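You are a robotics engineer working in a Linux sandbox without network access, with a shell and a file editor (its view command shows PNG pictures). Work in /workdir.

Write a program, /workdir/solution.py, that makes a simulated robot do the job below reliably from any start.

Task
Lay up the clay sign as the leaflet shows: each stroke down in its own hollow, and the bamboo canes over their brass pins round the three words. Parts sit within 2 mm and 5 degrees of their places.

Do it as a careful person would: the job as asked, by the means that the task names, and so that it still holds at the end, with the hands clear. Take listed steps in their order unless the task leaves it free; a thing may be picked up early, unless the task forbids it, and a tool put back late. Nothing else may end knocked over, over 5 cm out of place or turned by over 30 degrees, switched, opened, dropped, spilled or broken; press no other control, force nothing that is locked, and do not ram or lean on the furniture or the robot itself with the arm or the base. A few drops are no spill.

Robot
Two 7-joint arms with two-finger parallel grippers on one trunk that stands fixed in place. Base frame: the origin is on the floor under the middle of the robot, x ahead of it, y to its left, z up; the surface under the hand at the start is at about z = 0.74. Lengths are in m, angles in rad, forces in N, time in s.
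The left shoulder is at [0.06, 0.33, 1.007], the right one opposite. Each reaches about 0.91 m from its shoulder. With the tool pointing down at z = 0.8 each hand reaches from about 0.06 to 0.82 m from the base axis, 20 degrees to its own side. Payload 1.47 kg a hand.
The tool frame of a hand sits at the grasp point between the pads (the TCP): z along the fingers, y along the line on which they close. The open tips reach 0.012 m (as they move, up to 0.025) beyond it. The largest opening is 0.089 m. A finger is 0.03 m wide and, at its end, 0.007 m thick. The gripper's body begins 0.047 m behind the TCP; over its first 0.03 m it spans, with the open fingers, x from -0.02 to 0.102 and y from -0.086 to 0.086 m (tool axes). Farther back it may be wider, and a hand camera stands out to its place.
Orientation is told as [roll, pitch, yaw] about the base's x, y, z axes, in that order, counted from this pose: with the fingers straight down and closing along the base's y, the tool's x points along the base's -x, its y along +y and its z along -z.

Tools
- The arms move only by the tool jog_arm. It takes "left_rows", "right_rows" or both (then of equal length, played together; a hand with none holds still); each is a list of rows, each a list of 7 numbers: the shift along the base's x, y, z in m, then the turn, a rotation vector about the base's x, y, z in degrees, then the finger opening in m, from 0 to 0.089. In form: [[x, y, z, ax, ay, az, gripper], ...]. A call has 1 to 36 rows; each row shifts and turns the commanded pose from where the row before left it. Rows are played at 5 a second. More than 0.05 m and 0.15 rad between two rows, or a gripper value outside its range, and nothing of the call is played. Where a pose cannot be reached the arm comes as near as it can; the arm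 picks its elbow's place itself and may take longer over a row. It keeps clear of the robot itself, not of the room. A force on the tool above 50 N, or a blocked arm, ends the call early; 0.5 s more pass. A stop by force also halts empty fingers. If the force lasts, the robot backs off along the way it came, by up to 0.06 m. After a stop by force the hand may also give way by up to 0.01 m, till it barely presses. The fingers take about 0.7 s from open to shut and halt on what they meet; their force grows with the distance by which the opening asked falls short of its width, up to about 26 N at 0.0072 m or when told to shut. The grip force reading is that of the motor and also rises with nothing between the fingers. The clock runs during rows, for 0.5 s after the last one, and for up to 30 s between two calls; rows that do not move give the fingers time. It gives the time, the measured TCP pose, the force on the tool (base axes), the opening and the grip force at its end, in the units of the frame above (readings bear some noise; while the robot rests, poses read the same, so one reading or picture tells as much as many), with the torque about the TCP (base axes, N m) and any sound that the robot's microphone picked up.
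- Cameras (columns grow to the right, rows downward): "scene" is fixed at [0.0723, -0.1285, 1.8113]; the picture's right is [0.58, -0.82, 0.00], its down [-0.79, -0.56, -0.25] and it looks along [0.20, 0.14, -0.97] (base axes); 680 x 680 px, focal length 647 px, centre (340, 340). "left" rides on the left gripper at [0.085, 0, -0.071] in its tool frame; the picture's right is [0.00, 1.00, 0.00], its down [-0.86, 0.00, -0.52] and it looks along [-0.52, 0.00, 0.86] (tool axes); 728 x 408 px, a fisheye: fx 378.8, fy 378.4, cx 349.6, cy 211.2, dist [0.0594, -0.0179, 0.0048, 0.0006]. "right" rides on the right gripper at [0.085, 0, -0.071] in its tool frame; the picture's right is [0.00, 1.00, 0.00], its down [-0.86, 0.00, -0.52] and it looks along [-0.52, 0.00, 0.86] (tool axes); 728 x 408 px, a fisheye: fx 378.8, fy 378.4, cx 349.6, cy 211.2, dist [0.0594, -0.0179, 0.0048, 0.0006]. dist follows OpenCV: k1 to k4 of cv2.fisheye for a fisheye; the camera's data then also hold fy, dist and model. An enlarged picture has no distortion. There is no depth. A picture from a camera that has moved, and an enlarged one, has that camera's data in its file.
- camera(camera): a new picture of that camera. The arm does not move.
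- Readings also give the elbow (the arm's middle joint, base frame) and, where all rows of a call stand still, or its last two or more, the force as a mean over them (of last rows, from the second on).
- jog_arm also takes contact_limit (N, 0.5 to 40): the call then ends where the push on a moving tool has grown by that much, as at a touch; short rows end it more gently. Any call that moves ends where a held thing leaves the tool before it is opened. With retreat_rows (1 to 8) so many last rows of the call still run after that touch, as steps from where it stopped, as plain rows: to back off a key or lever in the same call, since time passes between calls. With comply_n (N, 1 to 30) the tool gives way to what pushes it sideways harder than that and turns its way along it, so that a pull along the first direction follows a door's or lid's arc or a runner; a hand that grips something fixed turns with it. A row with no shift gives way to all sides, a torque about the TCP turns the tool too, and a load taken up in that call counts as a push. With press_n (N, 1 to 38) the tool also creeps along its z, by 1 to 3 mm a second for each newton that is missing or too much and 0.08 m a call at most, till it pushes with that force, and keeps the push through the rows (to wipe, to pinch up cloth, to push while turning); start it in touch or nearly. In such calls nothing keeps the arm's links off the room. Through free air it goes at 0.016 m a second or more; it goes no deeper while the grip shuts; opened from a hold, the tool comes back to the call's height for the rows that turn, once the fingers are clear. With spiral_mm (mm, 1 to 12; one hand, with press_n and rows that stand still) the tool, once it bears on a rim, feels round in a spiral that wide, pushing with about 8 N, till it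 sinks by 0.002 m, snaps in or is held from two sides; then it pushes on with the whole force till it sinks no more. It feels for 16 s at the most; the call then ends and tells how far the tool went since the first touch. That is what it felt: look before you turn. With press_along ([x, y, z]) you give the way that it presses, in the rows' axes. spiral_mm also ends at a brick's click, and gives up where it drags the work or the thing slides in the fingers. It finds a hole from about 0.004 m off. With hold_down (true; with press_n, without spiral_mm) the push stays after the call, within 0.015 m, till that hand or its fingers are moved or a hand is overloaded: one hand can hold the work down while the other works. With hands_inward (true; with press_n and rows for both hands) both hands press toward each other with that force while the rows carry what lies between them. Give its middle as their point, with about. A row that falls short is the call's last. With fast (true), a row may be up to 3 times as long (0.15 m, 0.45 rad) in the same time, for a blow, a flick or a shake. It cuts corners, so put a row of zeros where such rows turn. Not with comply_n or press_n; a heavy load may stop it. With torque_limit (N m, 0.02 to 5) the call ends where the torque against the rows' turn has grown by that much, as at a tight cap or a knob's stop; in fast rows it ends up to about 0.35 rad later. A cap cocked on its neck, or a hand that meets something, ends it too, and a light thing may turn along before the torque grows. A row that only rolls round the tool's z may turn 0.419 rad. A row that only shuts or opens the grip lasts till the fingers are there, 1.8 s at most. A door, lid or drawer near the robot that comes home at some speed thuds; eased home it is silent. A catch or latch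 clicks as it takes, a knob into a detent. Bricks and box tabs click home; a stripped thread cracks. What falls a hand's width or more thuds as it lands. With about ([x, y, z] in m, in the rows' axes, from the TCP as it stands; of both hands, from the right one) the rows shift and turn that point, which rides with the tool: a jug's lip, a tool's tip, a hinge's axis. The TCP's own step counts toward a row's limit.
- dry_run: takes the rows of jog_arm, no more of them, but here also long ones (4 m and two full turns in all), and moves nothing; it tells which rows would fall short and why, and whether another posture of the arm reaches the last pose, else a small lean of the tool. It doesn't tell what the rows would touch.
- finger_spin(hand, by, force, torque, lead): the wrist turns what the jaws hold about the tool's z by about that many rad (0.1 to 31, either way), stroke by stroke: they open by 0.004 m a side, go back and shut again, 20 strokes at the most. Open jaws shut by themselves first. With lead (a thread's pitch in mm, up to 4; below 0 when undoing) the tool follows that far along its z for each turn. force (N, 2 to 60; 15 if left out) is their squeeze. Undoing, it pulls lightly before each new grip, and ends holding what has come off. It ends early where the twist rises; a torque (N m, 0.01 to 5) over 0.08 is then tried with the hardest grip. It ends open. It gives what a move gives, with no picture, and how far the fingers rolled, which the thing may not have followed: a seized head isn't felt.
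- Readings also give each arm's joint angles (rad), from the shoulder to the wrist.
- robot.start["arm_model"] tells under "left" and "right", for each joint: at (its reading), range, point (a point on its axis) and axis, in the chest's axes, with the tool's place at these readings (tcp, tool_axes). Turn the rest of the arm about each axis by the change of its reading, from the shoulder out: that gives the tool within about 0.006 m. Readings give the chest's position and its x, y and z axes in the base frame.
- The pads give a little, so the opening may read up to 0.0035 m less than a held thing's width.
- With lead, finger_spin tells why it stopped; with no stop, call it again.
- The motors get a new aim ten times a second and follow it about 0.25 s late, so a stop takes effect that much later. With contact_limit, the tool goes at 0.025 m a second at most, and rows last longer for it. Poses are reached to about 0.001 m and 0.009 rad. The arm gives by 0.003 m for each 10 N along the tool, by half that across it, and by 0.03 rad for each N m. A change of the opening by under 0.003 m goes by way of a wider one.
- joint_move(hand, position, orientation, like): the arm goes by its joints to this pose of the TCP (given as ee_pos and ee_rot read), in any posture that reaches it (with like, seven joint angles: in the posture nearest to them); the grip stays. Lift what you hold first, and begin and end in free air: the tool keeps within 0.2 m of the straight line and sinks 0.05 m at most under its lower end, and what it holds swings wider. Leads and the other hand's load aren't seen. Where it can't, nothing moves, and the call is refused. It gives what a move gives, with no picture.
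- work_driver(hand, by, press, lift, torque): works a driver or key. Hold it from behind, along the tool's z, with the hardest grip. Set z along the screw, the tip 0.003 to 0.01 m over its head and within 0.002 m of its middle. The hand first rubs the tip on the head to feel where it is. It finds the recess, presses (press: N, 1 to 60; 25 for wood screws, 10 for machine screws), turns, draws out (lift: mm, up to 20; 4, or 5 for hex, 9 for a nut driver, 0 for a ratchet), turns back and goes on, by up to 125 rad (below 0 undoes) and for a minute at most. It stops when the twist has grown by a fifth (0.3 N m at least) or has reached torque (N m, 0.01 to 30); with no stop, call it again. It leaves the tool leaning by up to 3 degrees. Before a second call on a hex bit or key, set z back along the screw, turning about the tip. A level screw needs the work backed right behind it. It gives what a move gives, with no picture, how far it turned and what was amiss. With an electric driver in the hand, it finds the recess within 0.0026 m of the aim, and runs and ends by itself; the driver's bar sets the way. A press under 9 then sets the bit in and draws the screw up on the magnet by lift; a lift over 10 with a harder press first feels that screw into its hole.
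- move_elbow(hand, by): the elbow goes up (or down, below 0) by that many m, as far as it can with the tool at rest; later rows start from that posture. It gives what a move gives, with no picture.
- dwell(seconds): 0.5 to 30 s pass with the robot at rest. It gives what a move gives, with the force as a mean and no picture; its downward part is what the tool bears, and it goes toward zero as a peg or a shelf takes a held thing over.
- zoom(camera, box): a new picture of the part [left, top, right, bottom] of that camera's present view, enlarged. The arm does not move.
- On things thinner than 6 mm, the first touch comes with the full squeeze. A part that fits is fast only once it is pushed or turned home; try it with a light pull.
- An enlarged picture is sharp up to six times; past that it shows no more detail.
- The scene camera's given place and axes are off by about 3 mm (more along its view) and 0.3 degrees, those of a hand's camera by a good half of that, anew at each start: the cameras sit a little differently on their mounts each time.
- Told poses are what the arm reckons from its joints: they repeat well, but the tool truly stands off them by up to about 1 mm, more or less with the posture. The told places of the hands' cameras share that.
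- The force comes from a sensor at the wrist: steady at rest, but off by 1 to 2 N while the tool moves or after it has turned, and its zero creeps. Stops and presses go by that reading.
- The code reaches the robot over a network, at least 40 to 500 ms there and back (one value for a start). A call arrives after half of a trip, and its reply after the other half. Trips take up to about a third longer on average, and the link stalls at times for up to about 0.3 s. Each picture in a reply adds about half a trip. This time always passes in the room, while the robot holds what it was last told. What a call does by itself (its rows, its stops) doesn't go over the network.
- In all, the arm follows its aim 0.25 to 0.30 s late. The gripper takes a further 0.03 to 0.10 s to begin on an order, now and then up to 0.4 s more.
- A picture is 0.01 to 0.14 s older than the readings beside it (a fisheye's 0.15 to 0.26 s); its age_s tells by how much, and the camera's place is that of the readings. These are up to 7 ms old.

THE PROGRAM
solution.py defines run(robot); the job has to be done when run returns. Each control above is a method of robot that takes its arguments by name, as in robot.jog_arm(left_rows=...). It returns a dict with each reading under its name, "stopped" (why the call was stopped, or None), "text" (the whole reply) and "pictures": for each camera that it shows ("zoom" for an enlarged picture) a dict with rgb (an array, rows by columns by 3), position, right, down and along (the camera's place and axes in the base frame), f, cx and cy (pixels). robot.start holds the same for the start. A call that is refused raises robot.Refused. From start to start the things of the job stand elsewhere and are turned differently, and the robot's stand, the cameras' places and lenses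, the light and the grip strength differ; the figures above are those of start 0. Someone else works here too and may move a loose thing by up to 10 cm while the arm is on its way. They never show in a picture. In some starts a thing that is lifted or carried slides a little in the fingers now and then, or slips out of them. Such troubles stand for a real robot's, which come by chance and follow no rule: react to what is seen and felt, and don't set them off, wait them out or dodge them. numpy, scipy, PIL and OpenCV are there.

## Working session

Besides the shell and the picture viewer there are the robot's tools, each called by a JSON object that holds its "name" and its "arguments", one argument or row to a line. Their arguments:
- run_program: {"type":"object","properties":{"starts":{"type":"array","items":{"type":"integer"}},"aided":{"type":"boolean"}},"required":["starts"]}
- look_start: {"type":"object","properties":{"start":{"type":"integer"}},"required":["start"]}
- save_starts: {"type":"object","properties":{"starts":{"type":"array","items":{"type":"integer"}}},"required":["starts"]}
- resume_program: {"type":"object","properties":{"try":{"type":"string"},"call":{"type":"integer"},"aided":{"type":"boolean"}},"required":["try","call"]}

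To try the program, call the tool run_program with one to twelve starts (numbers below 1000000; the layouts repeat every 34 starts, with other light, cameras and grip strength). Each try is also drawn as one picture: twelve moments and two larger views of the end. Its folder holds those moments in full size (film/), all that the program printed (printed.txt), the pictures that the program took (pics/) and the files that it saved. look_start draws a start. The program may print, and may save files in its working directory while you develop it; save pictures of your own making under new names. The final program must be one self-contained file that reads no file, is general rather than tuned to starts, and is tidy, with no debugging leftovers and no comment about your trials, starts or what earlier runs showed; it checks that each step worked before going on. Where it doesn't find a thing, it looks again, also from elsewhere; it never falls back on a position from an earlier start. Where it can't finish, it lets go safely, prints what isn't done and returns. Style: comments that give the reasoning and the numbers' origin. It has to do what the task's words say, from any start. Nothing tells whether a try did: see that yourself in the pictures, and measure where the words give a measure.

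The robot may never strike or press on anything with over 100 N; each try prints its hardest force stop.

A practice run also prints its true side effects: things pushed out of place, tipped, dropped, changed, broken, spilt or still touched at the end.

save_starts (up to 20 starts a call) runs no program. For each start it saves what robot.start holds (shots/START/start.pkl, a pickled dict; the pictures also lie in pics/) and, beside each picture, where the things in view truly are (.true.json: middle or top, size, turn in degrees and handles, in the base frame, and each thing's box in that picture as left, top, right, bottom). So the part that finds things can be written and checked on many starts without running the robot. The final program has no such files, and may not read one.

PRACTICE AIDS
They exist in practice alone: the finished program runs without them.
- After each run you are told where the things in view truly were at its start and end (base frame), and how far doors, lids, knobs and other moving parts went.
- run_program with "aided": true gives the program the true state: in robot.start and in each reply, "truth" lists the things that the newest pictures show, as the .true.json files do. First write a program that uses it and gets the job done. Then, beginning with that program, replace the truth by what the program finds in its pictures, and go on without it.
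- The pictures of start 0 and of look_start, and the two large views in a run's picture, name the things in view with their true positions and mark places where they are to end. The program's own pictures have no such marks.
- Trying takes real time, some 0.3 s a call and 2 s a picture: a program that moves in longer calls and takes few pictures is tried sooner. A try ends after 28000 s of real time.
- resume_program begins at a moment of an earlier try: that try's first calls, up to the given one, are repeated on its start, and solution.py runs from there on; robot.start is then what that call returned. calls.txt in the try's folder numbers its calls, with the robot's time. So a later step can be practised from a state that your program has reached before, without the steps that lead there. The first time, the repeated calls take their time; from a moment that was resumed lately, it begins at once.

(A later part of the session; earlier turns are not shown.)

```bash
cd /workdir/w; cat src/h_job.py
```

```text
# ---------------------------------------------------------------------------
# The job
# ---------------------------------------------------------------------------

LOOKOUT = 0.38  # height of the TCP over the table for wide views; it clears the leaflet
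TRIES = 10      # for each part; a detour or a second look counts as one


class Job:
    def __init__(self, robot):
        readings = dict(robot.start)
        self.arms = [Arm(robot, side, readings) for side in ("left", "right")]
        self.bench = Bench()
        self.goal = self.bench.goals[0]  # the one being worked at
        self.checked = False  # whether the sign was looked over since anything was touched

    def other(self, arm):
        return self.arms[arm is self.arms[0]]

    # Getting about

    def travel(self, arm, target, alone=True):
        """Goes to a pose in free air; `alone` means with the other arm out of the way."""
        if alone:
            self.park(self.other(arm))
            if arm.twist > 1.2 and not arm.load:
                self.park(arm)
        arm.move(*plan_way(self.bench, arm, target))
        arm.lift_elbow()

    def park(self, arm):
        """Raises a hand before and outside its shoulder, with its camera ahead or aside."""
        place = arm.shoulder + (0.26, 0.1 * arm.outward, -0.02)
        if length(arm.tool[:3, 3] - place) > 0.01:
            spin = np.clip(arm.spin(arm.tool), 0.5 * np.pi, 1.5 * np.pi)
            self.travel(arm, arm.unspun(pose(place) @ DOWNWARD) @ turn(spin * Z), alone=False)
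            if arm.twist > 0.7:
                arm.straighten()

    def look_out(self, point, headings, height=LOOKOUT):
        """Brings the handiest camera over a point, facing one of the headings: (arm, view)."""
        options = []
        for arm, heading, back in product(self.arms, headings, np.arange(0, 0.5, 0.02)):
            # The camera is 85 mm behind the TCP and sees best 19 degrees ahead of itself.
            ahead = (height + 0.07) * np.tan(19 * DEG) - 0.085
            tool = pose((*point[:2], TABLE + height)) @ turn(heading * Z) @ pose(-ahead * X)
            tool = pose(back * unit((0.4, 0, TABLE + height) - tool[:3, 3])) @ tool @ DOWNWARD
            if not self.other(arm).load and feasible(self.bench, arm, arm.width, tool):
                options.append((20 * back + arm.effort(arm.tool, tool)
                                - 3 * arm.outward * tool[1, 3], (arm, tool)))
        if not options:
            raise Hitch("no camera can get there")
        arm, tool = min(options, key=lambda option: option[0])[1]
        if not arm.load:
            arm.opening = 10 * MM  # nearly shut, the fingers hide least
        self.travel(arm, tool)
        view = arm.picture()
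        keep("wide", None, [view])  # DEV
        return arm, view

    def aside(self, arm, tool, toward=-X):
        """A pose some 80 mm from `tool` for a second angle of view, or else `tool` itself."""
        other = self.other(arm)
        hand = carry(other.tool, hand_points(other.width))
        side = np.copysign(MM, tool[:3, 1] @ toward)
        for x, y in ((-30, 80), (30, 80), (-30, -80), (30, -80), (-60, 0), (60, 0)):
            stop = tool @ pose((x * MM, y * side, 0))
            stop = raised(stop, max(tool[2, 3] - stop[2, 3], 0))
            if (feasible(self.bench, arm, arm.opening, stop, (stop + 2 * tool) / 3)
                    and hand_clearance(stop, arm.opening, hand) > 15 * MM):
                return stop
        return tool

    # Finding things

    def tour(self, lookouts):
        """(arm, view) from each (point, headings) that a camera gets to."""
        for lookout in lookouts:
            with suppress(Hitch):
                yield self.look_out(*lookout)

    def find_sign(self):
        """Looks for the sign where it last was, then all over the bench."""
        places = [] if self.bench.sign is None else [self.bench.sign[:2, 3]]
        places += product((0.55, 0.35, 0.7), (0.1, -0.25, 0.4))
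        for _, view in self.tour((place, [0, np.pi]) for place in places):
            if self.bench.locate_sign(view):
                return
        raise Hitch("the sign is not to be found")

    def search(self, shapes, near=None):
        """Looks about till none of these shapes is missing: near a point, then everywhere."""
        x, y, _ = self.bench.sign[:3, 3]
        lookouts = [] if near is None else [(near, QUARTERS)]
        # Before and on either side of the sign; then farther out, and from other sides.
        lookouts += [((x - 0.18, y), [np.pi])]
        lookouts += [((x + ahead, y + side * aside), [side * heading * DEG])
                     for ahead, aside, heading in ((0, 0.34, -90), (0, 0.15, 180), (-0.15, 0.4, 90),
                                                   (0.2, 0.36, 0), (-0.25, 0.15, -90),
                                                   (0.05, 0.48, 90))
                     for side in (1, -1)]
        for arm, view in self.tour(lookouts):
            if not self.bench.follow_sign(view):
                self.bench.locate_sign(view)
            self.bench.notice(arm, view)
            log("lacks", [s.name for s in shapes if self.bench.lacks(s)][:4], picture_number())  # DEV
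            if not any(map(self.bench.lacks, shapes)):
                return

    def inspect(self, arm, part, tool, giver=None):
        """Measures a part from beside `tool` and then from `tool`; tells whether it is there.

        The second view is last so that little time passes before the grip.
        """
        bench = self.bench
        screens = bench.screens(part) + (giver.screens() if giver else [])
        if giver:
            arm.move(self.aside(arm, tool))
        else:
            self.travel(arm, self.aside(arm, tool, bench.outward(part)))
        views = [arm.zoom(part.points, 12 * MM)]
        arm.move(tool, rest=3)
        views.append(arm.zoom(part.points, 12 * MM))
        measure = partial(fit_part, part.shape, views=[view.behind(screens) for view in views],
                          slack=0.3 * MM, blur=0.1 * MM if giver else part.shape.blur)
        fit = measure(part.pose, reach=8 * MM, spread=(0.01, 0.1))
        free = first = fit  # DEV
        if not giver:  # unless the pictures clearly deny it, it lies flat, the same side up
            limit = 0.7 * fit.misfit - 0.5
            for frame in part.look_alikes():
                other = measure(frame, reach=8 * MM, spread=(0.01, 0.1))
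                fit = other if other.misfit < min(limit, fit.misfit) else fit
            free = fit  # DEV
            flat = measure(Part(part.shape, fit.pose).levelled(), reach=1.5 * MM,
                           spread=(0.01, (0, 0, 0.1)))
            fit = flat if flat.misfit < 1.3 * fit.misfit + 1 else fit
        was = part.position  # DEV
        # If it has rolled, then off the board, the way it leant before and the way it has moved.
        rolled = bench.outward(part) + (1, 1, 0) * (
            3 * part.pose[:3, 2] + (fit.pose[:3, 3] - part.position) / (10 * MM))
        part.pose = fit.pose
        if not giver:
            part.face_up(rolled)
            bench.follow_neighbours(part, views)
        log_part(f"inspect {fit.agreement:.2f} {"" if free is first else f"ROLLED {first.misfit:.1f} "}free {free.misfit:.1f}/{Part(part.shape, free.pose).tilt / DEG:.1f} flat {0 if giver else flat.misfit:.1f} by {length(was - part.position) / MM:.0f}", part)  # DEV
        keep("inspect", part, [view.behind(screens) for view in views])  # DEV
        return fit.agreement > 0.65

    # Handling

    def close_on(self, arm, part, grip):
        """Goes in from the standoff and shuts the fingers on a part."""
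        self.checked = False
        tool = part.pose @ grip.tool @ grip.cant
        ease = [backed(tool, left * MM) for left in (2.7, 1.8, 0.9, 0)]  # a touch there is hard
        if (arm.feel(backed(tool, 14 * MM), step=5 * MM) > 3 * MM
                or arm.feel(*ease, step=2 * MM) > 3 * MM):
            raise Hitch("something is in the fingers' way")
        arm.grip(0)
        log(f"closed {arm.width / MM:.1f} of {grip.width / MM:.1f}", show(inverse(tool) @ arm.tool))  # DEV
        if not -4.5 * MM < arm.width - grip.width < 2.5 * MM:  # the pads give by up to 3.5 mm
            arm.grip(max(arm.width, grip.width) + 2 * FINGER_ROOM)
            raise Hitch("the fingers missed it")
        # The pads centre and square the part, but keep the tool's error in their own plane.
        error = inverse(arm.tool) @ part.pose @ grip.tool
        error = pose(error[:3, 3] * (1, 0, 1)) @ turn(turn_between(pose(), error) * Y)
        arm.load, arm.load_width = Part(part.shape, error @ inverse(grip.tool)), grip.width

    def pick(self, part, goal, failures):
        """Takes a loose part up and returns the arm, if it still holds it.

        A closer look may change the best grip, or show that the part is in its place.
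        """
        def plan():
            arm, grip, opening = plan_pick(self.bench, self.arms, part, goal, partial(
                np.random.default_rng(failures).uniform, 0, 0.4 * failures))
            arm.opening = opening
            return arm, grip, backed(part.pose @ grip.tool @ grip.cant)

        arm, grip, standoff = plan()
        for _ in range(3):
            if not self.inspect(arm, part, standoff):
                raise Hitch("it isn't where it was")
            if (self.bench.on_sign(part.position)
                    and self.bench.follow_sign(arm.zoom(part.points, 40 * MM))
                    and self.bench.accept(part)):
                log("accepted")  # DEV
                return None
            arm, grip, standoff = plan()
            log("plan", arm.side, f"w{grip.width / MM:.1f} c{grip.cost:.2f}{" TIGHT" * bool(arm.opening < grip.width + 6 * MM)} spin{arm.spin(standoff) / DEG:.0f}", show(grip.tool @ grip.cant @ DOWNWARD))  # DEV
            if (length((standoff - arm.tool)[:3, 3]) < 15 * MM
                    and length(turn_between(arm.tool, standoff)) < 8 * DEG):
                break
        else:
            self.travel(arm, standoff)
        self.close_on(arm, part, grip)
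        self.bench.loose.remove(part)
        arm.move(raised(arm.tool, STANDOFF + part.shape.droop), step=15 * MM, rest=0)
        if angle(grip.cant[:3, 2], Z) > 7 * DEG:  # friction may have kept it askew in the pads
            self.set_down(arm)
        return arm if arm.load else None

    def held_grip(self, arm):
        if arm.width < arm.load_width - 5 * MM:
            raise Hitch("it slipped out of the fingers")
        return Grip(inverse(arm.load.pose), arm.load_width, 0)

    def let_go(self, arm, room):
        arm.load = None
        arm.grip(arm.load_width + 2 * room)
        arm.move(*retreat(arm.tool, STANDOFF), step=12 * MM, rest=0)

    def pass_over(self, giver):
        """Turns a part toward face up by way of the other hand. Returns who holds it."""
        taker, shape = self.other(giver), giver.load.shape
        _, grip, frame = plan_passing(self.bench, giver, taker, shape, self.held_grip(giver))
        if grip is None:
            return giver
        meeting = frame @ inverse(giver.load.pose)
        log("meeting", show(frame), show(grip.tool @ DOWNWARD), giver.spin(meeting) / DEG, taker.spin(frame @ grip.tool) / DEG)  # DEV
        self.travel(giver, meeting)
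        taker.opening = grip.width + 2 * FINGER_ROOM
        self.travel(taker, backed(frame @ grip.tool, 3 * STANDOFF), alone=False)
        part = Part(shape, giver.tool @ giver.load.pose)
        try:
            if not self.inspect(taker, part, backed(frame @ grip.tool), giver):
                raise Hitch("it has moved in the fingers")
            self.close_on(taker, part, grip)
            self.let_go(giver, FINGER_ROOM)
        finally:
            empty = taker if giver.load else giver
            empty.move(backed(empty.tool, 2 * STANDOFF), rest=0)
        return taker

    def set_down(self, arm):
        """Puts the held part on a free spot from which it can be taken to its goal."""
        above = pose(carry(self.bench.sign, self.goal.position) + STANDOFF * Z) @ turn(np.pi * Z)
        next_arms = [each for each in self.arms if each.reaches(above @ DOWNWARD)]
        frame = plan_spot(self.bench, arm, next_arms or self.arms)
        if frame is None:
            raise Hitch("there is no room to set it down")
        log("set down at", show(frame))  # DEV
        self.travel(arm, raised(frame @ inverse(arm.load.pose), STANDOFF + arm.load.shape.droop))
        self.lower(arm)

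    def lower(self, arm):
        """Lowers the held part till it touches, and lets go."""
        drop = carry(arm.tool, arm.load.points)[:, 2].min() - self.bench.board
        down = raised(arm.tool, -drop)
        if arm.feel(raised(down, 6 * MM), step=5 * MM) < 3 * MM:
            arm.feel(raised(down, -10 * MM), step=1.5 * MM, force=3)
        self.bench.loose.append(Part(arm.load.shape, arm.tool @ arm.load.pose))
        self.let_go(arm, FINGER_ROOM)

    # Laying a part

    def sight(self, arm):
        """Measures the sign and the held part; tells whether the sign is where it was.

        Both are in one picture, so the errors of the arm and of the camera's
        mount cancel. In the fingers' shadow edges are vague, and one picture
        tells little about distance, so only a clear slide is believed.
        """
        self.held_grip(arm)
        shape, bench = arm.load.shape, self.bench
        view = arm.zoom(carry(arm.tool, [(15 * MM, 0, tip_reach(0))]),
                        np.clip(shape.radius + 30 * MM, 60 * MM, 100 * MM))
        if not bench.follow_sign(arm.past_load(view)):
            log("no sign", bench.last.agreement, bench.last.count, picture_number()); keep("sight", None, [view])  # DEV
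            return False
        held = Part(shape, arm.tool @ arm.load.pose)
        measure = partial(fit_part, shape, views=[view.behind(bench.screens(held))],
                          axes=arm.tool[:3, :3], blur=0.15 * MM)
        still = measure(held.pose, reach=1.5 * MM, spread=((1 * MM, 0.3 * MM, 0), (0, 0, 0.02)))
        loose = (2 * MM, 0.5 * MM, 1 * MM), (0, 0.05, max(1 * MM / shape.radius, 0.02))
        slid = min((measure(pose(ahead * MM * arm.tool[:3, 0]) @ held.pose, reach=3 * MM,
                            spread=loose)
                    for ahead in (0, 3, -3, 6, -6)), key=lambda fit: fit.misfit)
        fit = slid if slid.misfit < 0.5 * still.misfit - 1 else still
        log(f"sight s{bench.last.agreement:.2f}/{bench.last.count} p{fit.agreement:.2f}/{fit.count} {still.misfit:.1f} {slid.misfit:.1f}{' SLID' if fit is slid else ''} moved", moved(arm, fit.pose), true_slide(arm), picture_number())  # DEV
        keep("sight", Part(shape, fit.pose), [view.behind(bench.screens(held))], prior=held.pose)  # DEV
        if fit.agreement > 0.5:
            arm.load.pose = inverse(arm.tool) @ fit.pose
        return True

    def tap(self, arm, seated):
        """Lowers the tool to where its part would be seated; tells whether that went in."""
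        shape = arm.load.shape
        if angle(seated[:3, 2], -Z) > 8 * DEG:
            raise Hitch("it has swivelled in the fingers")
        # Each move ends some 0.4 mm off; the last one makes up for that before the entry.
        arm.move(raised(seated, shape.entry + 12 * MM), raised(seated, shape.entry + 7 * MM),
                 step=8 * MM, rest=1)
        short = arm.feel(raised(seated, shape.entry + 3 * MM), raised(seated, -2 * MM),
                         step=1.5 * MM, force=6) - 2 * MM
        log(f"tap  short {short / MM:.1f}", show(inverse(seated) @ arm.tool))  # DEV
        if short < shape.entry / 2:
            # Opened under the push, the fingertips would bear on the tile. A stop has eased it.
            push = 0 if arm.readings["stopped"] else max(short + 2 * MM, 0)
            arm.move(raised(arm.tool, push + 1 * MM), rest=0)
            return True
        # It rests on the rim or pins, or 2 mm into their rounding: that tells how low it hangs.
        lower = short - np.clip(short, shape.entry - 2 * MM, shape.entry + 0.3 * MM)
        arm.load.pose = pose(np.clip(lower, 0, 5 * MM) * Z) @ arm.load.pose
        return False

    def insert(self, arm, home):
        """Gets the held part into its hollow or onto its pins; False if the sign has moved.

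        Play and rounded edges take up 1.5 mm. After a miss the aim makes up for the
        arm's last error; then the place is sought round about by tapping, since
        rubbing would drag the sign.
        """
        gripped, error = arm.load.pose, np.zeros(3)
        for count, offset in enumerate([0 * X] * 3 + [X, -X, Y, -Y]):
            if not self.sight(arm):
                return False
            if count == 2:  # in case the pictures mislead
                arm.load.pose = gripped
            hover = arm.tool
            aim = self.bench.sign @ home @ inverse(arm.load.pose) @ pose(1.5 * MM * offset - error)
            if self.tap(arm, aim):
                return True
            error = 0.7 * (inverse(aim) @ arm.tool)[:3, 3] * (1, 1, 0)
            arm.move(raised(arm.tool, hover[2, 3] - arm.tool[2, 3]), step=10 * MM)
        raise Hitch("it doesn't go in")

    def in_place(self, view, goal):
        """Whether a view shows a part down in its place.

        The view is oblique, so a part that rides on a rim or pin seems far off.
        """
        there = Part(goal.shape, self.bench.sign @ goal.pose)
        view = view.behind(self.bench.screens(there))
        fit = fit_part(goal.shape, there.pose, [view], 3 * MM,
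                       spread=((3 * MM, 3 * MM, 0), (0, 0, 3 * MM / goal.shape.radius)))
        gap = level_gap(there.pose, fit.pose, goal.shape.marks)
        if gap > 1.3 * MM or fit.agreement < 0.7 or view.focal[0] > 500: log(f"in place? {goal.shape.name} p{fit.agreement:.2f}/{fit.count} gap {gap / MM:.1f}", picture_number())  # DEV
        keep("seated", Part(goal.shape, fit.pose), [view], prior=there.pose)  # DEV
        return fit.agreement > 0.5 and gap < goal.shape.leeway

    def lay(self, arm, goal):
        """Takes the held part to its place if this grip allows; tells whether it did."""
        bench = self.bench
        for _ in range(3):
            held = Part(goal.shape, arm.tool @ arm.load.pose)
            home = plan_laying(bench, arm, held, goal, self.held_grip(arm))[1]
            if home is None:
                return False
            seated = bench.sign @ home @ inverse(arm.load.pose)
            self.travel(arm, raised(seated, 30 * MM + goal.shape.droop))
            if self.insert(arm, home):
                break
            arm.move(raised(arm.tool), rest=0)
            self.find_sign()
        else:
            raise Hitch("the sign can't be made out under it")
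        self.let_go(arm, RELEASE)
        arm.move(self.aside(arm, arm.tool))
        view = arm.zoom(carry(bench.sign, goal.points), 30 * MM)
        if not (bench.follow_sign(view) and self.in_place(view, goal)):
            bench.doubt(goal)
            raise Hitch("it doesn't seem to lie right")
        bench.laid.append(goal)
        return True

    # The whole

    def attempt(self, goal, failures):
        """One go at bringing a part nearer to its goal."""
        bench = self.bench
        there = carry(bench.sign, goal.position)
        parts = [part for part in bench.loose if part.shape is goal.shape]
        part = min(parts, key=lambda part: length(part.position - there))
        log("=====", goal.shape.name, f"try {failures}")  # DEV
        try:
            arm = self.pick(part, goal, failures)
        finally:
            if part in bench.loose:
                bench.loose.remove(part)
        if arm and not part.upright:
            arm = self.pass_over(arm)
        if arm and not self.lay(arm, goal):
            self.set_down(arm)

    def free_hands(self):
        """Backs the hands off and sets down what they hold."""
        for arm in self.arms:
            if arm.load and arm.width < arm.load_width - 5 * MM:
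                arm.load = None
                arm.grip(arm.load_width)
            low = self.bench.board + STANDOFF + 0.03 - arm.tool[2, 3]
            if low > 0:
                arm.play(arm.rows(retreat(arm.tool, low), 15 * MM))
        for arm in self.arms:
            if arm.load:
                self.set_down(arm)

    def bring(self, goal):
        """Tries to get one part into its place."""
        self.goal, failures, lost_at = goal, 0, None
        for _ in range(TRIES):
            try:
                self.free_hands()
                if self.bench.lacks(goal.shape):
                    self.search([goal.shape], near=lost_at)
                if not any(part.shape is goal.shape for part in self.bench.loose):
                    return
                self.attempt(goal, failures)
            except Hitch as hitch:
                print(f"{goal.shape.name}: {hitch}; looking again")
                lost_at = min((arm.tool[:3, 3] for arm in self.arms), key=lambda place: place[2])
                failures += 1
            if goal in self.bench.laid:
                return

    def check(self):
        """Looks at the whole sign once more; what isn't in its place is no longer laid."""
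        bench = self.bench
        arm, view = self.look_out(bench.sign[:3, 3], [0, np.pi], height=0.22)
        if not (bench.follow_sign(view) or bench.locate_sign(view)):
            raise Hitch("the sign can't be made out")
        view = arm.zoom(carry(bench.sign, at_height(rectangle(SIGN_HALF), 0)), 5 * MM)
        bench.follow_sign(view)
        for goal in bench.laid:
            if not self.in_place(view, goal):
                bench.doubt(goal)
        self.checked = True

    def work(self):
        for arm in self.arms:
            view = arm.picture()
            arm.wood = wood_colour(Chart(view, np.array([0.5, 0, TABLE]), 0.4, 4 * MM))
            arm.calibrate()
            arm.straighten()
        self.find_sign()
        self.bench.measure_leaflet(self.look_out(self.bench.sign[:3, 3] + 0.05 * X, [0])[1])
        self.search(SHAPES)
        for _ in range(4):
            for goal in self.bench.goals:
                if SKIP(goal): continue  # DEV
                if goal not in self.bench.laid:
                    self.bring(goal)
            if not self.bench.laid: break  # DEV
            if self.checked and all(goal in self.bench.laid or SKIP(goal) for goal in self.bench.goals): break  # DEV
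            if self.checked and len(self.bench.laid) == len(self.bench.goals):
                break
            self.free_hands()
            self.check()

    def withdraw(self):
        """Leaves nothing in the hands, and the hands clear of the bench."""
        with suppress(Hitch):
            self.free_hands()
        for arm in self.arms:
            if arm.load:
                with suppress(Hitch):
                    self.lower(arm)
            with suppress(Hitch):
                self.park(arm)


def run(robot):
    job = Job(robot)
    begin(robot, job)  # DEV
    try:
        job.work()
    except Hitch as hitch:
        print(f"Stopped: {hitch}")
    except Enough: pass  # DEV
    finally:
        job.withdraw()
        finish()  # DEV
    missing = [goal.shape.name for goal in job.bench.goals if goal not in job.bench.laid]
    missing = [goal.shape.name for goal in job.bench.goals if goal not in job.bench.laid and not SKIP(goal)]  # DEV
    print("Not in place: " + ", ".join(missing) if missing else "The sign is laid up.")
```

View /workdir/w/m.png

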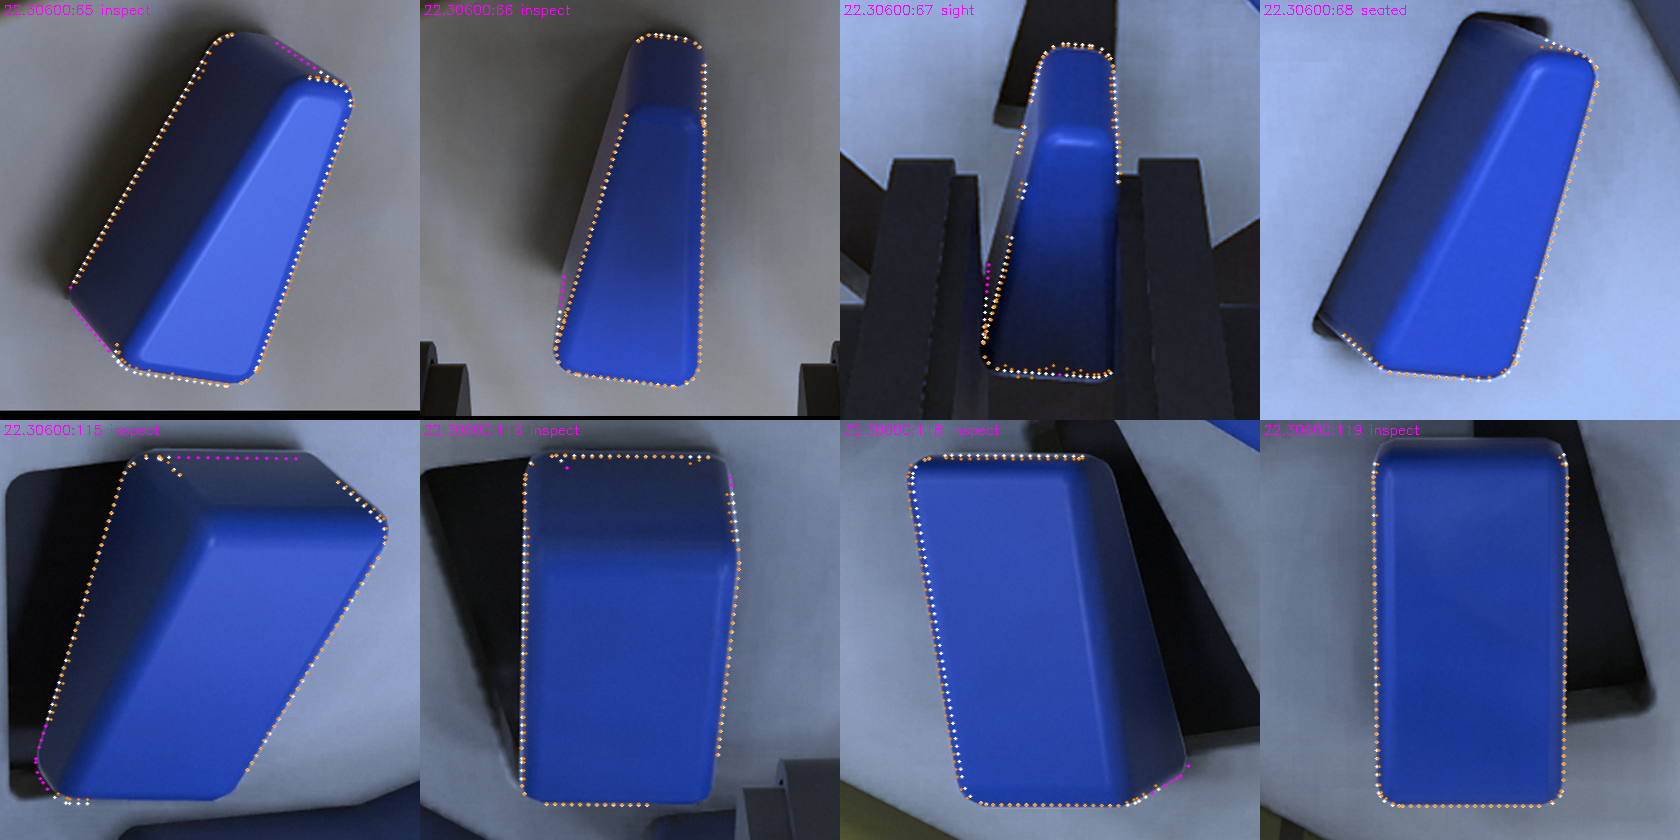

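```bash
cd /workdir/w; cat src/f_bench.py src/g_plan.py
```

```text
# ---------------------------------------------------------------------------
# What is known about the bench
# ---------------------------------------------------------------------------

TABLE = 0.74  # from the task
BOARD_THICK = 6 * MM  # the work board; parts lie on it, beside it and across its edge
BOARD_HALF, BOARD_MIDDLE = (0.405, 0.178), (0, -0.068)  # in the sign's frame, give or take 30 mm


class Part:
    def __init__(self, shape, frame):
        self.shape, self.pose = shape, frame

    @property
    def position(self):
        return self.pose[:3, 3]

    @property
    def points(self):
        return carry(self.pose, self.shape.skin)

    def rest(self, down=-Z):
        """Which of the shape's resting directions points most nearly down."""
        return max(self.shape.rests, key=lambda rest: self.pose[:3, :3] @ rest @ down)

    @property
    def tilt(self):
        return angle(self.pose[:3, :3] @ self.rest(), -Z)

    @property
    def upright(self):
        return self.rest()[2] == -1

    def face_up(self, rolled):
        """Takes the face-up one of look-alike poses; on its side, it faces the way it rolled."""
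        up = Z + 0.5 * unit(rolled)
        self.pose = max((self.pose @ twin for twin in self.shape.twins),
                        key=lambda frame: round(frame[:3, 2] @ up, 3))

    def levelled(self, down=-Z):
        """The pose laid flat."""
        return turn(aligning(self.pose[:3, :3] @ self.rest(down), -Z), self.position) @ self.pose

    def look_alikes(self):
        """The other ways of lying that look much the same from afar: rolled, or end for end."""
        middle, found = (self.points.min(0) + self.points.max(0)) / 2, [self.levelled()]
        for yaw, roll in product((0, np.pi), QUARTERS):
            other = Part(self.shape,
                         turn(yaw * Z, middle) @ found[0] @ turn(roll * self.shape.chord))
            if (other.tilt < 50 * DEG and not (yaw and other.rest()[2])
                    and all(self.shape.apart(other.levelled(), frame)[1] > 0.5 for frame in found)):
                found.append(other.levelled())
        return found[1:]


class Leaflet:
    """The leaflet's stand, by the x of its front and the y of its sides.

    The sheet leans back by 30 degrees up to 0.27 m. Its foot is 0.19 m deep and
    may touch the wall, and its prop stands 0.07 m in from the sides.
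    """

    def __init__(self, front, right, left):
        def solid(section, margin):
            return Convex(np.array([(front + back, side, TABLE + up) for back, up in section
                                    for side in (right + margin, left - margin)]))

        self.front, self.middle = front, (right + left) / 2
        whole = [(0, 0), (0.15, 0.27), (0.19, 0.27), (0.19, 0)]
        self.screen = Screen(pose(), solid(whole, 0))
        sheet = solid([(0, 0), (0.15, 0.27), (0.165, 0.27), (0.015, 0)], 0)
        wall = solid(list(product((0.19, 1), (-1, 2))), -2)
        self.solids = [sheet, solid(whole, 0.06), wall]

    def clearance(self, points):
        near = points[points[:, 0] > self.front - 0.05]
        return min(solid.clearance(near) for solid in self.solids)


class Bench:
    def __init__(self):
        self.sign = None
        self.loose = []  # parts posed in the base frame
        self.goals = [Part(shape, home) for shape in SHAPES for home in shape.homes]
        self.laid = []   # those of the goals, posed in the sign's frame, that are reached
        self.spread = np.zeros((0, 3))  # wherever something has lain, there is bench
        self.leaflet = Leaflet(0.45, -1, 1)  # till it is seen: anywhere beyond the hands

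    @property
    def board(self):
        """The height of the work board that the sign lies on."""
        return self.sign[2, 3] - SIGN_BASE

    def outward(self, part):
        """Roughly the way off the board from a part: over the nearest edge, or between two."""
        offset = carry(inverse(self.sign), part.position)[:2] - BOARD_MIDDLE
        nearness = np.exp((abs(offset) - BOARD_HALF) / (30 * MM))
        return self.sign[:3, :2] @ unit(np.copysign(nearness, offset))

    def parts(self):
        return self.loose + [Part(part.shape, self.sign @ part.pose) for part in self.laid]

    def lacks(self, shape):
        return sum(part.shape is shape for part in self.loose + self.laid) < len(shape.homes)

    def on_sign(self, points):
        return (abs(carry(inverse(self.sign), points)[..., :2]) < SIGN_HALF).all(-1)

    def accept(self, part):
        """Counts a loose part as laid if it is in its place."""
        shape, local = part.shape, inverse(self.sign) @ part.pose
        for goal, twin in product(self.goals, shape.twins):
            gaps = length(carry(local @ twin, shape.marks) - carry(goal.pose, shape.marks))
            if goal.shape is shape and goal not in self.laid and gaps.max() < shape.leeway:
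                self.laid.append(goal)
                return True
        return False

    def doubt(self, goal):
        """Counts the part in a place as loose again, which earns it a closer look."""
        self.laid = [part for part in self.laid if part is not goal]
        self.loose.append(Part(goal.shape, self.sign @ goal.pose))

    def obstacles(self, near, without=None, tiles=True):
        """Points on everything low that the fingers could meet about a part."""
        fixed = [at_height(PINS, z) for z in (TILE_TOP, PIN_TOP)]
        if tiles:
            fixed += [RIMS[0], at_height(along_outline(rectangle(SIGN_HALF), 3 * MM)[0], 0)]
        points = np.vstack([carry(self.sign, np.vstack(fixed))]
                           + [part.points for part in self.parts() if part is not without])
        return points[KDTree(near.points).query(points)[0] < 45 * MM]

    def screens(self, subject):
        """What can spoil a part's outline: what hides it, and its own colour behind it.

        If it lies low, the board may come right up to it.
        """
        x, y, _ = self.outward(subject)
        edge = pose((*subject.position[:2], self.board)) @ turn(np.arctan2(y, x) * Z)
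        screens = [self.leaflet.screen, Screen(self.sign, TILES),
                   Screen(edge, prism(rectangle(0.2, (-0.2, 0)), -0.02, -1 * MM))]
        near = KDTree(subject.points)
        for part in self.parts():
            if (near.query(part.points)[0].min() < 0.08
                    and length(part.position - subject.position) > 4 * MM):
                depth = np.inf if part.shape.colour == subject.shape.colour else 1
                screens += [Screen(part.pose, shell, depth) for shell in part.shape.shells]
        return screens

    def follow_neighbours(self, subject, views):
        """Measures anew, in close views of a part, the loose ones that could be in the way."""
        near = KDTree(subject.points)
        for part in self.loose:
            if part is not subject and near.query(part.points)[0].min() < 25 * MM:
                screens = self.screens(part)
                fit = fit_part(part.shape, part.pose, [view.behind(screens) for view in views],
                               5 * MM, part.shape.blur, spread=(3 * MM, 3 * MM / part.shape.radius))
                log("neighbour", part.shape.name, f"{fit.agreement:.2f}/{fit.count}", ((fit.pose - part.pose)[:3, 3] / MM).view(Shown))  # DEV
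                if fit.agreement > 0.75 and fit.count > 40:
                    part.pose = fit.pose

    def follow_sign(self, view):
        """Brings the sign's pose up to date; tells whether it is about where it was."""
        height = 1 * MM if view.eye[2] < TABLE + 0.25 else 0  # far views misjudge it
        for parts in (self.laid, []):  # the parts may have come off
            fit = fit_sign(self.sign, parts, view, 4 * MM,
                           spread=((3 * MM, 3 * MM, height), (0, 0, 0.02)))
            self.last = fit  # DEV
            if parts is not self.laid: log("BARE FIT", fit.agreement, fit.count)  # DEV
            if fit.agreement > 0.7 and fit.count > 20:
                self.sign = fit.pose
                return True
        return False

    def locate_sign(self, view):
        """The same, wherever in the view it is."""
        level = TABLE + BOARD_THICK + SIGN_BASE if self.sign is None else self.sign[2, 3]
        found = search_sign(view, np.array([0.5, 0, level + TILE_TOP]), self.laid)
        if found is not None:
            flat = turn(aligning(found[:3, 2], Z), found[:3, 3]) @ found
            self.sign = flat if self.sign is None else view.nearer(flat, level - flat[2, 3])
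            log("sign", show(self.sign))  # DEV
        return found is not None

    def measure_leaflet(self, view):
        """Finds the leaflet behind the sign; it may be wherever no bare wood shows."""
        x, y, _ = self.sign[:3, 3]
        front, right, left = x + SIGN_HALF[1], y - 0.3, y + 0.3
        chart = Chart(view, np.array([front + 0.06, y, TABLE]), (0.06, 0.3), 2 * MM)
        white = (colour_score(chart.rgb, "white") > 0) & chart.seen
        across = np.flatnonzero(white.sum(0) > 0.4 * np.maximum(chart.seen.sum(0), 100))
        if len(across) > 8:
            possible = (white | ~chart.seen)[:, across[4:9]].mean(1) > 0.5
            bare = np.flatnonzero(np.convolve(possible, np.ones(5), "same") == 0)
            middle = len(possible) // 2
            ends = (bare[bare < middle].max(initial=-2) + 2,
                    bare[bare > middle].min(initial=2 * middle + 2) - 2)
            front = chart.place((across[0] - 2, 0))[0]
            # Where its width is taken, the sheet has risen by 15 mm.
            right, left = (view.nearer(pose(chart.place((across[6], end))), 15 * MM)[1, 3]
                           for end in ends)
        self.leaflet = Leaflet(front, right, left)
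        log("leaflet", (np.array([front, right, left]) - (x, y, y)) / MM)  # DEV

    def unexplained(self, chart, colour):
        """The patches of a colour that no known part accounts for, the chart's middle first."""
        mask = chart.coloured(colour)
        for part in self.parts():
            if part.shape.colour == colour:
                shadow = fill(chart.shadow(part.shape, part.pose), mask.shape)
                mask &= cv2.dilate(shadow, chart.disc(3 * MM)) == 0
        mask = cv2.morphologyEx(np.uint8(mask), cv2.MORPH_OPEN, chart.disc(1.5 * MM))
        _, labels, stats, middles = cv2.connectedComponentsWithStats(mask)
        thick = labels[cv2.erode(mask, chart.disc(18 * MM)) > 0]  # like a cloth, unlike a part
        order = np.argsort(length(middles - np.array(mask.shape[::-1]) / 2))
        return [labels == label for label in order if label and label not in thick
                and stats[label, cv2.CC_STAT_AREA] * chart.step ** 2 > 90 * MM ** 2]

    def forget_missing(self, chart):
        """Drops the loose parts whose colour isn't about where it should be."""
        near = {colour: cv2.dilate(np.uint8(chart.coloured(colour)), chart.disc(4 * MM))
                for colour in COLOURS}
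        for part in list(self.loose):
            shadow = fill(chart.shadow(part.shape, part.pose), chart.seen.shape) > 0
            seen = shadow & chart.seen
            if seen.sum() > 0.7 * shadow.sum() and near[part.shape.colour][seen].mean() < 0.5:
                log("forgets", part.shape.name, show(part.pose))  # DEV
                self.loose.remove(part)

    def recognise(self, view, points, colour):
        """The part that makes the patch of colour at the points, if any shape fits it."""
        middle = (points.min(0) + points.max(0)) / 2
        if self.on_sign(middle):  # it lies higher, so it is nearer along the line of sight
            middle += (view.eye - middle) * (SIGN_BASE + TILE_TOP) / (view.eye - middle)[2]
        half = length(np.ptp(points, axis=0)) / 2 + 0.03
        chart = Chart(view, middle, half, max(0.7 * MM, half / 170))
        patches = self.unexplained(chart, colour)
        if not patches:
            return None
        best, best_score = None, 1.55  # right shapes get 1.7 or more; buttons and print less
        blank = chart.seen & ~chart.coloured(colour)
        scores = []  # DEV
        for shape, frame in guesses(chart, patches[0], colour)[:6]:
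            fit = fit_part(shape, frame, [view], 3 * MM, spread=((0.02, 0.02, 5 * MM), 0.15))
            shadow = fill(chart.shadow(shape, fit.pose), blank.shape) > 0
            overlap = (shadow & patches[0]).sum() / (patches[0] | shadow & blank).sum()
            # One view tells the distance badly, but the part must rest on something.
            foot = carry(fit.pose, shape.points)[:, 2].min() - self.board
            rest = np.clip(foot, -BOARD_THICK, self.on_sign(middle) * (SIGN_BASE + PART_HEIGHT))
            part = Part(shape, view.nearer(fit.pose, rest - foot))
            part.face_up(self.outward(part))
            # From afar a bar on its side looks much like an upright one, which is likelier.
            score = fit.agreement + overlap + 0.1 * part.upright
            scores.append((round(score, 2), shape.name, round(fit.agreement, 2), round(angle(part.pose[:3, 2], Z) / DEG)))  # DEV
            if score > best_score:
                best, best_score = part, score
        keep("recognise", best, [view], points=points, colour=colour)  # DEV
        if best_score < 1.75: log("doubt", colour, middle / MM, *sorted(scores)[::-1][:2], picture_number())  # DEV
        return best

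    def notice(self, arm, view):
        """Brings the parts that a wide view shows up to date."""
        view = view.behind([self.leaflet.screen])
        chart = Chart(view, np.r_[self.sign[:2, 3], self.board + 5 * MM], (0.45, 0.65), 1.5 * MM)
        self.forget_missing(chart)
        unseen = cv2.dilate(np.uint8(~chart.seen), chart.disc(3 * MM)) > 0
        for colour in COLOURS:
            for patch in self.unexplained(chart, colour):
                wanted = [shape for shape in SHAPES if shape.colour == colour and self.lacks(shape)]
                points = np.array([chart.place(cell[::-1]) for cell in np.argwhere(patch)])
                steep = angle(view.eye - points.mean(0), Z) < 45 * DEG
                if wanted and steep and not (patch & unseen).any():
                    part = self.recognise(arm.zoom(points, 15 * MM), points, colour)
                    if part and part.shape in wanted:
                        self.loose.append(part)
                        self.spread = np.vstack([self.spread, part.points])
                        log_part("found", part, quiet=True)  # DEV

# ---------------------------------------------------------------------------
# Choosing grips and places. Costs are rough risks: 1 is worth a detour.
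# ---------------------------------------------------------------------------

STANDOFF = 45 * MM   # parts are looked at from, and carried at, this height: a slip is no fall
FINGER_ROOM = 4 * MM   # on each side of a part as the fingers come down
RELEASE = 1.7 * MM     # on each side when letting go among other parts
DETOUR = 4.0           # the cost of setting a part down on the way and taking it anew

# The tool's pose in the frame of the held part, and how it is canted from that when it closes.
Grip = namedtuple("Grip", "tool width cost cant", defaults=[pose()])


@lru_cache
def grips(shape, approach, bare):
    """The ways to close on a shape from a direction, leaving `bare` free beyond the tips."""
    found = []
    pad = FINGER_HALF - PAD_INSET
    for normal in (normal for normal in shape.normals if abs(normal @ approach) < 0.05):
        across = unit(np.cross(normal, approach))
        axes = pose(axes=np.c_[across, np.cross(approach, across), approach])
        x, y, z = carry(inverse(axes), shape.skin).T
        tip = min(z.max() - bare, z.min() + 25 * MM)
        x, y = x[z < tip - PAD_INSET], y[z < tip - PAD_INSET]
        for middle in np.linspace(x.min() - pad + 4 * MM, x.max() + pad - 4 * MM, 25):
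            between = abs(x - middle) < pad
            if not between.any():
                continue
            sides = y[between].min(), y[between].max()
            width = sides[1] - sides[0]
            touched = [x[between & (abs(y - side) < 0.25 * MM)] for side in sides]
            # The pads must press opposite each other, or the part turns as they close;
            # where it widens past their edge, it is held by friction alone.
            opposed = min(map(max, touched)) - max(map(min, touched))
            widening = (np.ptp(y[abs(x - middle) < pad + 4 * MM]) - width) / (4 * MM)
            if opposed < -0.5 * MM or widening > 0.45 or width > 0.07:
                continue
            lever = abs(min(map(max, touched)) - opposed / 2)
            cost = (lever / max(shape.radius, 0.04) + 2 * widening + width / 0.06
                    + 0.5 * max(1 - opposed / (10 * MM), 0)
                    + max(1 - max(map(np.ptp, touched)) / (20 * MM), 0))
            tool = axes @ pose((middle, np.mean(sides), tip - tip_reach(width)))
            found += [Grip(tool @ turn(roll * Z), width, cost) for roll in (0, np.pi)]
    return sorted(found, key=lambda grip: grip.cost)


def heading_of(grip):
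    return tuple(grip.tool[:3, 0].round(2))


def backed(tool, distance=STANDOFF):
    return tool @ pose(-distance * Z)


def retreat(tool, distance):
    """Stops on the way back. They are close at first: a quick start from a touch gives a jolt."""
    return [backed(tool, min(back, distance)) for back in (2 * MM, 6 * MM, 14 * MM, distance)]


def raised(frame, height=STANDOFF):
    return pose(height * Z) @ frame


def crowding(clearance):
    """No cost from 4 mm of room upward, and 2 at a touch."""
    return 2 * max(1 - clearance / (4 * MM), 0) ** 2


def feasible(bench, arm, opening, *stops):
    """Whether an arm can go through these poses, clear of the leaflet and the wall."""
    hand = hand_points(round(opening, 3))
    return all(map(arm.reaches, stops)) and all(
        bench.leaflet.clearance(carry(tool, hand)) > 8 * MM for tool in arm.way(stops, 20 * MM))


def cheapest(options, extra):
    """The (cost, choice) that is least once the costly extra(choice) has been added."""
    best = np.inf, None
    for cost, choice in sorted(options, key=lambda option: option[0]):
        if cost >= best[0]:
            break
        best = min(best, (cost + extra(choice), choice), key=lambda option: option[0])
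    return best


def plan_way(bench, arm, target):
    """The shortest way that keeps hand and load 25 mm off everything tall, and from dipping."""
    bulk = hand_points(round(max(arm.width, arm.opening), 3))
    bulk = np.vstack([bulk, arm.load.points[::5]]) if arm.load else bulk

    def room(tool):
        points = carry(tool, bulk)
        return min(bench.leaflet.clearance(points), 25 * MM,
                   length(points[:, None, :2] - arm.columns).min() - 0.07)

    def escape(tool, aside, before):
        """From beside the leaflet, away from its side; then to before its front."""
        x, y, _ = tool[:3, 3] - (bench.leaflet.front, bench.leaflet.middle, 0)
        shifts = [(0, np.sign(y) * aside * (x > -0.05), 0)]
        shifts += [(min(-before - x, 0), shifts[0][1], 0)]
        return [pose(shift) @ tool for shift in shifts if any(shift)]

    enough = min(room(arm.tool), room(target)) - 2 * MM
    ways = []
    for aside, before in ((0, -1), (0, 0.08), (0.05, 0.1), (0.1, 0.15), (0.05, 0.22)):
        stops = [*escape(arm.tool, aside, before), *escape(target, aside, before)[::-1], target]
        ways.append((min(map(room, arm.way([arm.tool, *stops], 20 * MM))), stops))
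        if ways[-1][0] > enough:
            break
    way = arm.way([arm.tool, *max(ways, key=lambda way: way[0])[1]], STRIDE)
    lows = [carry(tool, bulk)[:, 2].min() for tool in way]
    floor = min(lows[0], lows[-1], TABLE + 2 * STANDOFF)
    return [raised(tool, max(floor - low, 0)) for tool, low in zip(way, lows)][1:]


def plan_laying(bench, arm, start, goal, grip):
    """(cost, pose on the sign) for laying a part that is held by this grip."""
    there = Part(goal.shape, bench.sign @ goal.pose)
    opening = grip.width + 2 * RELEASE

    def cost(home):
        tool = bench.sign @ home @ grip.tool
        plumb = angle(tool[:3, 2], -Z) < 6 * DEG
        if not (plumb and feasible(bench, arm, opening, tool, raised(tool))):
            return np.inf
        room = hand_clearance(tool, opening, bench.obstacles(there, start, tiles=False))
        return crowding(room) + arm.effort(start.pose @ grip.tool, tool) if room > 0 else np.inf

    return cheapest([(0, goal.pose @ twin) for twin in goal.shape.twins], cost)


def plan_meeting(bench, shape, holds):
    """(cost, pose in the air) at which both arms, left first, can have their (arm, grip)."""
    left, right = (grip.tool for _, grip in holds)
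    across = unit(right[:3, 2] - left[:3, 2])
    ahead = unit(np.cross(left[:3, 2] + right[:3, 2] + 0.01 * left[:3, 0], across))
    facing = inverse(pose(axes=np.c_[ahead, across, np.cross(ahead, across)]))
    bulk = np.vstack([shape.points] + [carry(backed(grip.tool, back), hand_points(grip.width))
                                       for _, grip in holds for back in (0, STANDOFF)])
    # Low over the board in case it slips, but far enough out for the wrists to clear the trunk.
    place = pose(max(bench.sign[0, 3] - 0.16, 0.42) * X)
    floor = bench.board + STANDOFF + shape.droop
    bulk, options = Convex(bulk).points, []
    for yaw, pitch in product(np.arange(-75, 76, 15) * DEG, np.arange(-180, 180, 20) * DEG):
        frame = place @ turn(yaw * Z) @ turn(pitch * Y) @ facing
        frame = raised(frame, floor - carry(frame, bulk)[:, 2].min())
        wrists = [carry(frame @ tool, -WRIST_BEHIND * Z) for tool in (left, right)]
        upward = (frame @ left)[2, 2]
        if upward < 0.1 and wrists[0][1] - wrists[1][1] > 0.22:
            strain = sum(arm.strain(frame @ grip.tool) for arm, grip in holds)
            options.append((2 * strain + 0.3 * abs(yaw) + 3 * (frame[2, 3] - bench.board)
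                            + (upward + 1) / 2, frame))

    def reach(frame):
        possible = bench.leaflet.clearance(carry(frame, shape.points)) > 0.02 and all(
            feasible(bench, arm, WIDEST, frame @ grip.tool, backed(frame @ grip.tool, 3 * STANDOFF))
            for arm, grip in holds)
        return 0 if possible else np.inf

    return cheapest(options, reach)


def plan_passing(bench, giver, taker, shape, grip):
    """(cost, the taker's grip, pose in the air) for giving a held part a quarter turn.

    The taker comes from its top, or from its side if it is held from below.
    """
    approaches = shape.rests[2:] if grip.tool[2, 2] > 0.7 else [-Z]
    others = [other for rest in approaches for other in grips(shape, tuple(rest), shape.bare)]
    given = carry(grip.tool, hand_points(grip.width + 2 * FINGER_ROOM))
    given = np.vstack([given, carry(grip.tool, hand_points(grip.width))])
    tried = set()
    for other in sorted(others, key=lambda other: other.cost):
        # The taker's camera must not have to look through the giver's fingers.
        hidden = (carry(grip.tool, tip_reach(0) * Z) - other.tool[:3, 3]) @ other.tool[:3, 0] > 0
        if not hidden and heading_of(other) not in tried and all(
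                hand_clearance(other.tool, other.width + room, points) > 2 * MM
                for points in (given[::13], given) for room in (0, 2 * FINGER_ROOM)):
            tried.add(heading_of(other))
            holds = [(giver, grip), (taker, other)][::giver.outward]
            cost, frame = plan_meeting(bench, shape, holds)
            if frame is not None:
                room = hand_clearance(other.tool, other.width, given)
                return cost + other.cost + crowding(room), other, frame
    return np.inf, None, None


def leaning(square):
    """Grips with the hand leant over, to reach farther or nearer or to keep off the leaflet.

    Of each heading, the best and the outermost of the square grips are leant.
    """
    for heading in {heading_of(grip) for grip in square}:
        alike = [grip for grip in square if heading_of(grip) == heading]
        along = [grip.tool[:3, 3] @ heading for grip in alike]
        for index, pitch, roll in product({0, np.argmin(along), np.argmax(along)},
                                          np.arange(-30, 31, 10) * DEG,
                                          np.arange(-20, 21, 5) * DEG):
            tool, width, cost, _ = alike[index]
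            tips = (tip_reach(width) - 3 * MM) * Z
            yield Grip(tool @ turn(pitch * Y, tips), width, cost + 2 * abs(pitch) + 30 * roll ** 2,
                       turn(roll * X, tips))


def grounded(bench, part, candidates):
    """The grips, each lifted till the hand clears the ground, if it still bites by 3.5 mm.

    Beside or across the board's edge, the inner finger may come down on the board;
    only from the leaflet on backward is there surely none.
    """
    rest, outward = part.rest(), bench.outward(part)
    up = -part.pose[:3, :3] @ rest
    foot = (part.points @ up).min()
    for grip in candidates:
        tool, local = part.pose @ grip.tool @ grip.cant, hand_points(grip.width + 2 * FINGER_ROOM)
        hand = carry(tool, local)
        outer = ((np.sign(local[:, 1]) * (tool[:3, 1] @ outward) > 0.5)
                 | (hand[:, 0] > bench.leaflet.front + 0.02))
        lift = max((bench.board + 1.2 * MM - BOARD_THICK * outer - hand[:, 2]).max() / up[2],
                   foot + 2 * MM - (hand @ up).min(), 0)
        x, y, z = carry(inverse(pose(lift * up) @ tool), part.points).T
        depth = (tip_reach(grip.width) - z) * (abs(x) < FINGER_HALF - 3 * MM)
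        bite = min(depth[side * y > grip.width / 4].max(initial=0) for side in (-1, 1))
        if bite > 3.5 * MM:
            yield grip._replace(tool=pose(-lift * rest) @ grip.tool,
                                cost=grip.cost + 5 * max(1 - bite / (8 * MM), 0))


def plan_pick(bench, arms, part, goal, chance):
    """The (arm, grip, opening) to take a part with; chance() varies the choice after failures."""
    obstacles = bench.obstacles(part, without=part)

    def options(candidates):
        for grip in grounded(bench, part, candidates):
            tool = part.pose @ grip.tool @ grip.cant
            for arm in (arm for arm in arms if arm.reaches(tool)):
                yield grip.cost + arm.effort(arm.tool, tool) + chance(), (arm, grip)

    def squeezing(grip):
        """(cost, opening) for coming in. Among other things the fingers may leave half the room."""
        tool, risk = part.pose @ grip.tool @ grip.cant, 0.5 + 10 * angle(grip.cant[:3, 2], Z)
        return cheapest([(0, grip.width + 2 * FINGER_ROOM), (risk, grip.width + FINGER_ROOM)],
                        lambda opening: crowding(hand_clearance(tool, opening, obstacles)))

    def taking(choice):
        arm, grip = choice
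        tool, opening = part.pose @ grip.tool @ grip.cant, grip.width + 2 * FINGER_ROOM
        if not feasible(bench, arm, opening, backed(tool), tool, raised(tool)):
            return np.inf
        return squeezing(grip)[0]

    def taking_on(choice):
        (arm, grip), cost = choice, taking(choice)
        if cost == np.inf:
            return cost
        if part.upright:
            return cost + min(plan_laying(bench, arm, part, goal, grip)[0], DETOUR)
        return cost + min(plan_passing(bench, arm, arms[arm is arms[0]], part.shape, grip)[0],
                          3 * DETOUR)

    shape, rest = part.shape, part.rest()
    square = grips(shape, tuple(rest), shape.bare if part.upright else 2 * MM)
    if np.ptp(shape.points @ rest) > 22 * MM:  # standing, it leaves the other hand its lower end
        square = square + grips(shape, tuple(rest), 13 * MM)
    choice = (cheapest(options(square), taking_on)[1]
              or cheapest(options(leaning(square)), taking)[1])
    if choice is None:
        raise Hitch("neither hand can reach it")
    return *choice, squeezing(choice[1])[1]


def plan_spot(bench, arm, next_arms):
    """A pose on the board for the held part, with room round it and in reach of a next arm."""
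    step, corner, size = 4 * MM, np.array([0, -0.8]), (400, 250)

    def cells(points):
        return np.clip((points[..., :2] - corner) / step, 0, np.array(size[::-1]) - 1)

    def area(points):
        return fill([cv2.convexHull(np.float32(cells(points)))], size)

    plate = carry(bench.sign, at_height(rectangle(SIGN_HALF), 0))
    free = area(np.vstack([bench.spread, plate]))
    free[:, int(cells(plate)[:, 0].max()):] = 0  # the board ends close behind the sign
    for points in [plate] + [part.points for part in bench.loose]:
        free &= ~area(points)
    room = cv2.distanceTransform(free, cv2.DIST_L2, 3) * step
    spots = at_height(np.argwhere(room[::3, ::3] > 0.01)[:, ::-1] * 3 * step + corner, 0)

    shape = arm.load.shape
    flat = pose(axes=Part(shape, arm.tool @ arm.load.pose).levelled(down=arm.tool[:3, 2])[:3, :3])
    flat = raised(flat, bench.board - carry(flat, shape.points)[:, 2].min())
    options = []
    for yaw in np.arange(-180, 180, 15) * DEG:
        frame = turn(yaw * Z) @ flat
        covered = cells(spots[:, None] + carry(frame, shape.skin[::23])).astype(int)
        least = room[covered[..., 1], covered[..., 0]].min(1)
        costs = (10 * np.maximum(1 - least / 0.035, 0) ** 2 + 0.1 * abs(yaw)
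                 + 3 * length((spots - bench.sign[:3, 3])[:, :2]))
        options += [(cost, pose(spot) @ frame) for cost, spot in zip(costs, spots)]

    def reach(frame):
        tool = frame @ inverse(arm.load.pose)
        if not feasible(bench, arm, arm.width + 2 * FINGER_ROOM, tool, raised(tool)):
            return np.inf
        above = pose(frame[:3, 3] + 0.1 * Z) @ turn(np.pi * Z) @ DOWNWARD
        return 0 if any(other.reaches(above) for other in next_arms) else 2 * DETOUR

    return cheapest(options, reach)[1]
```

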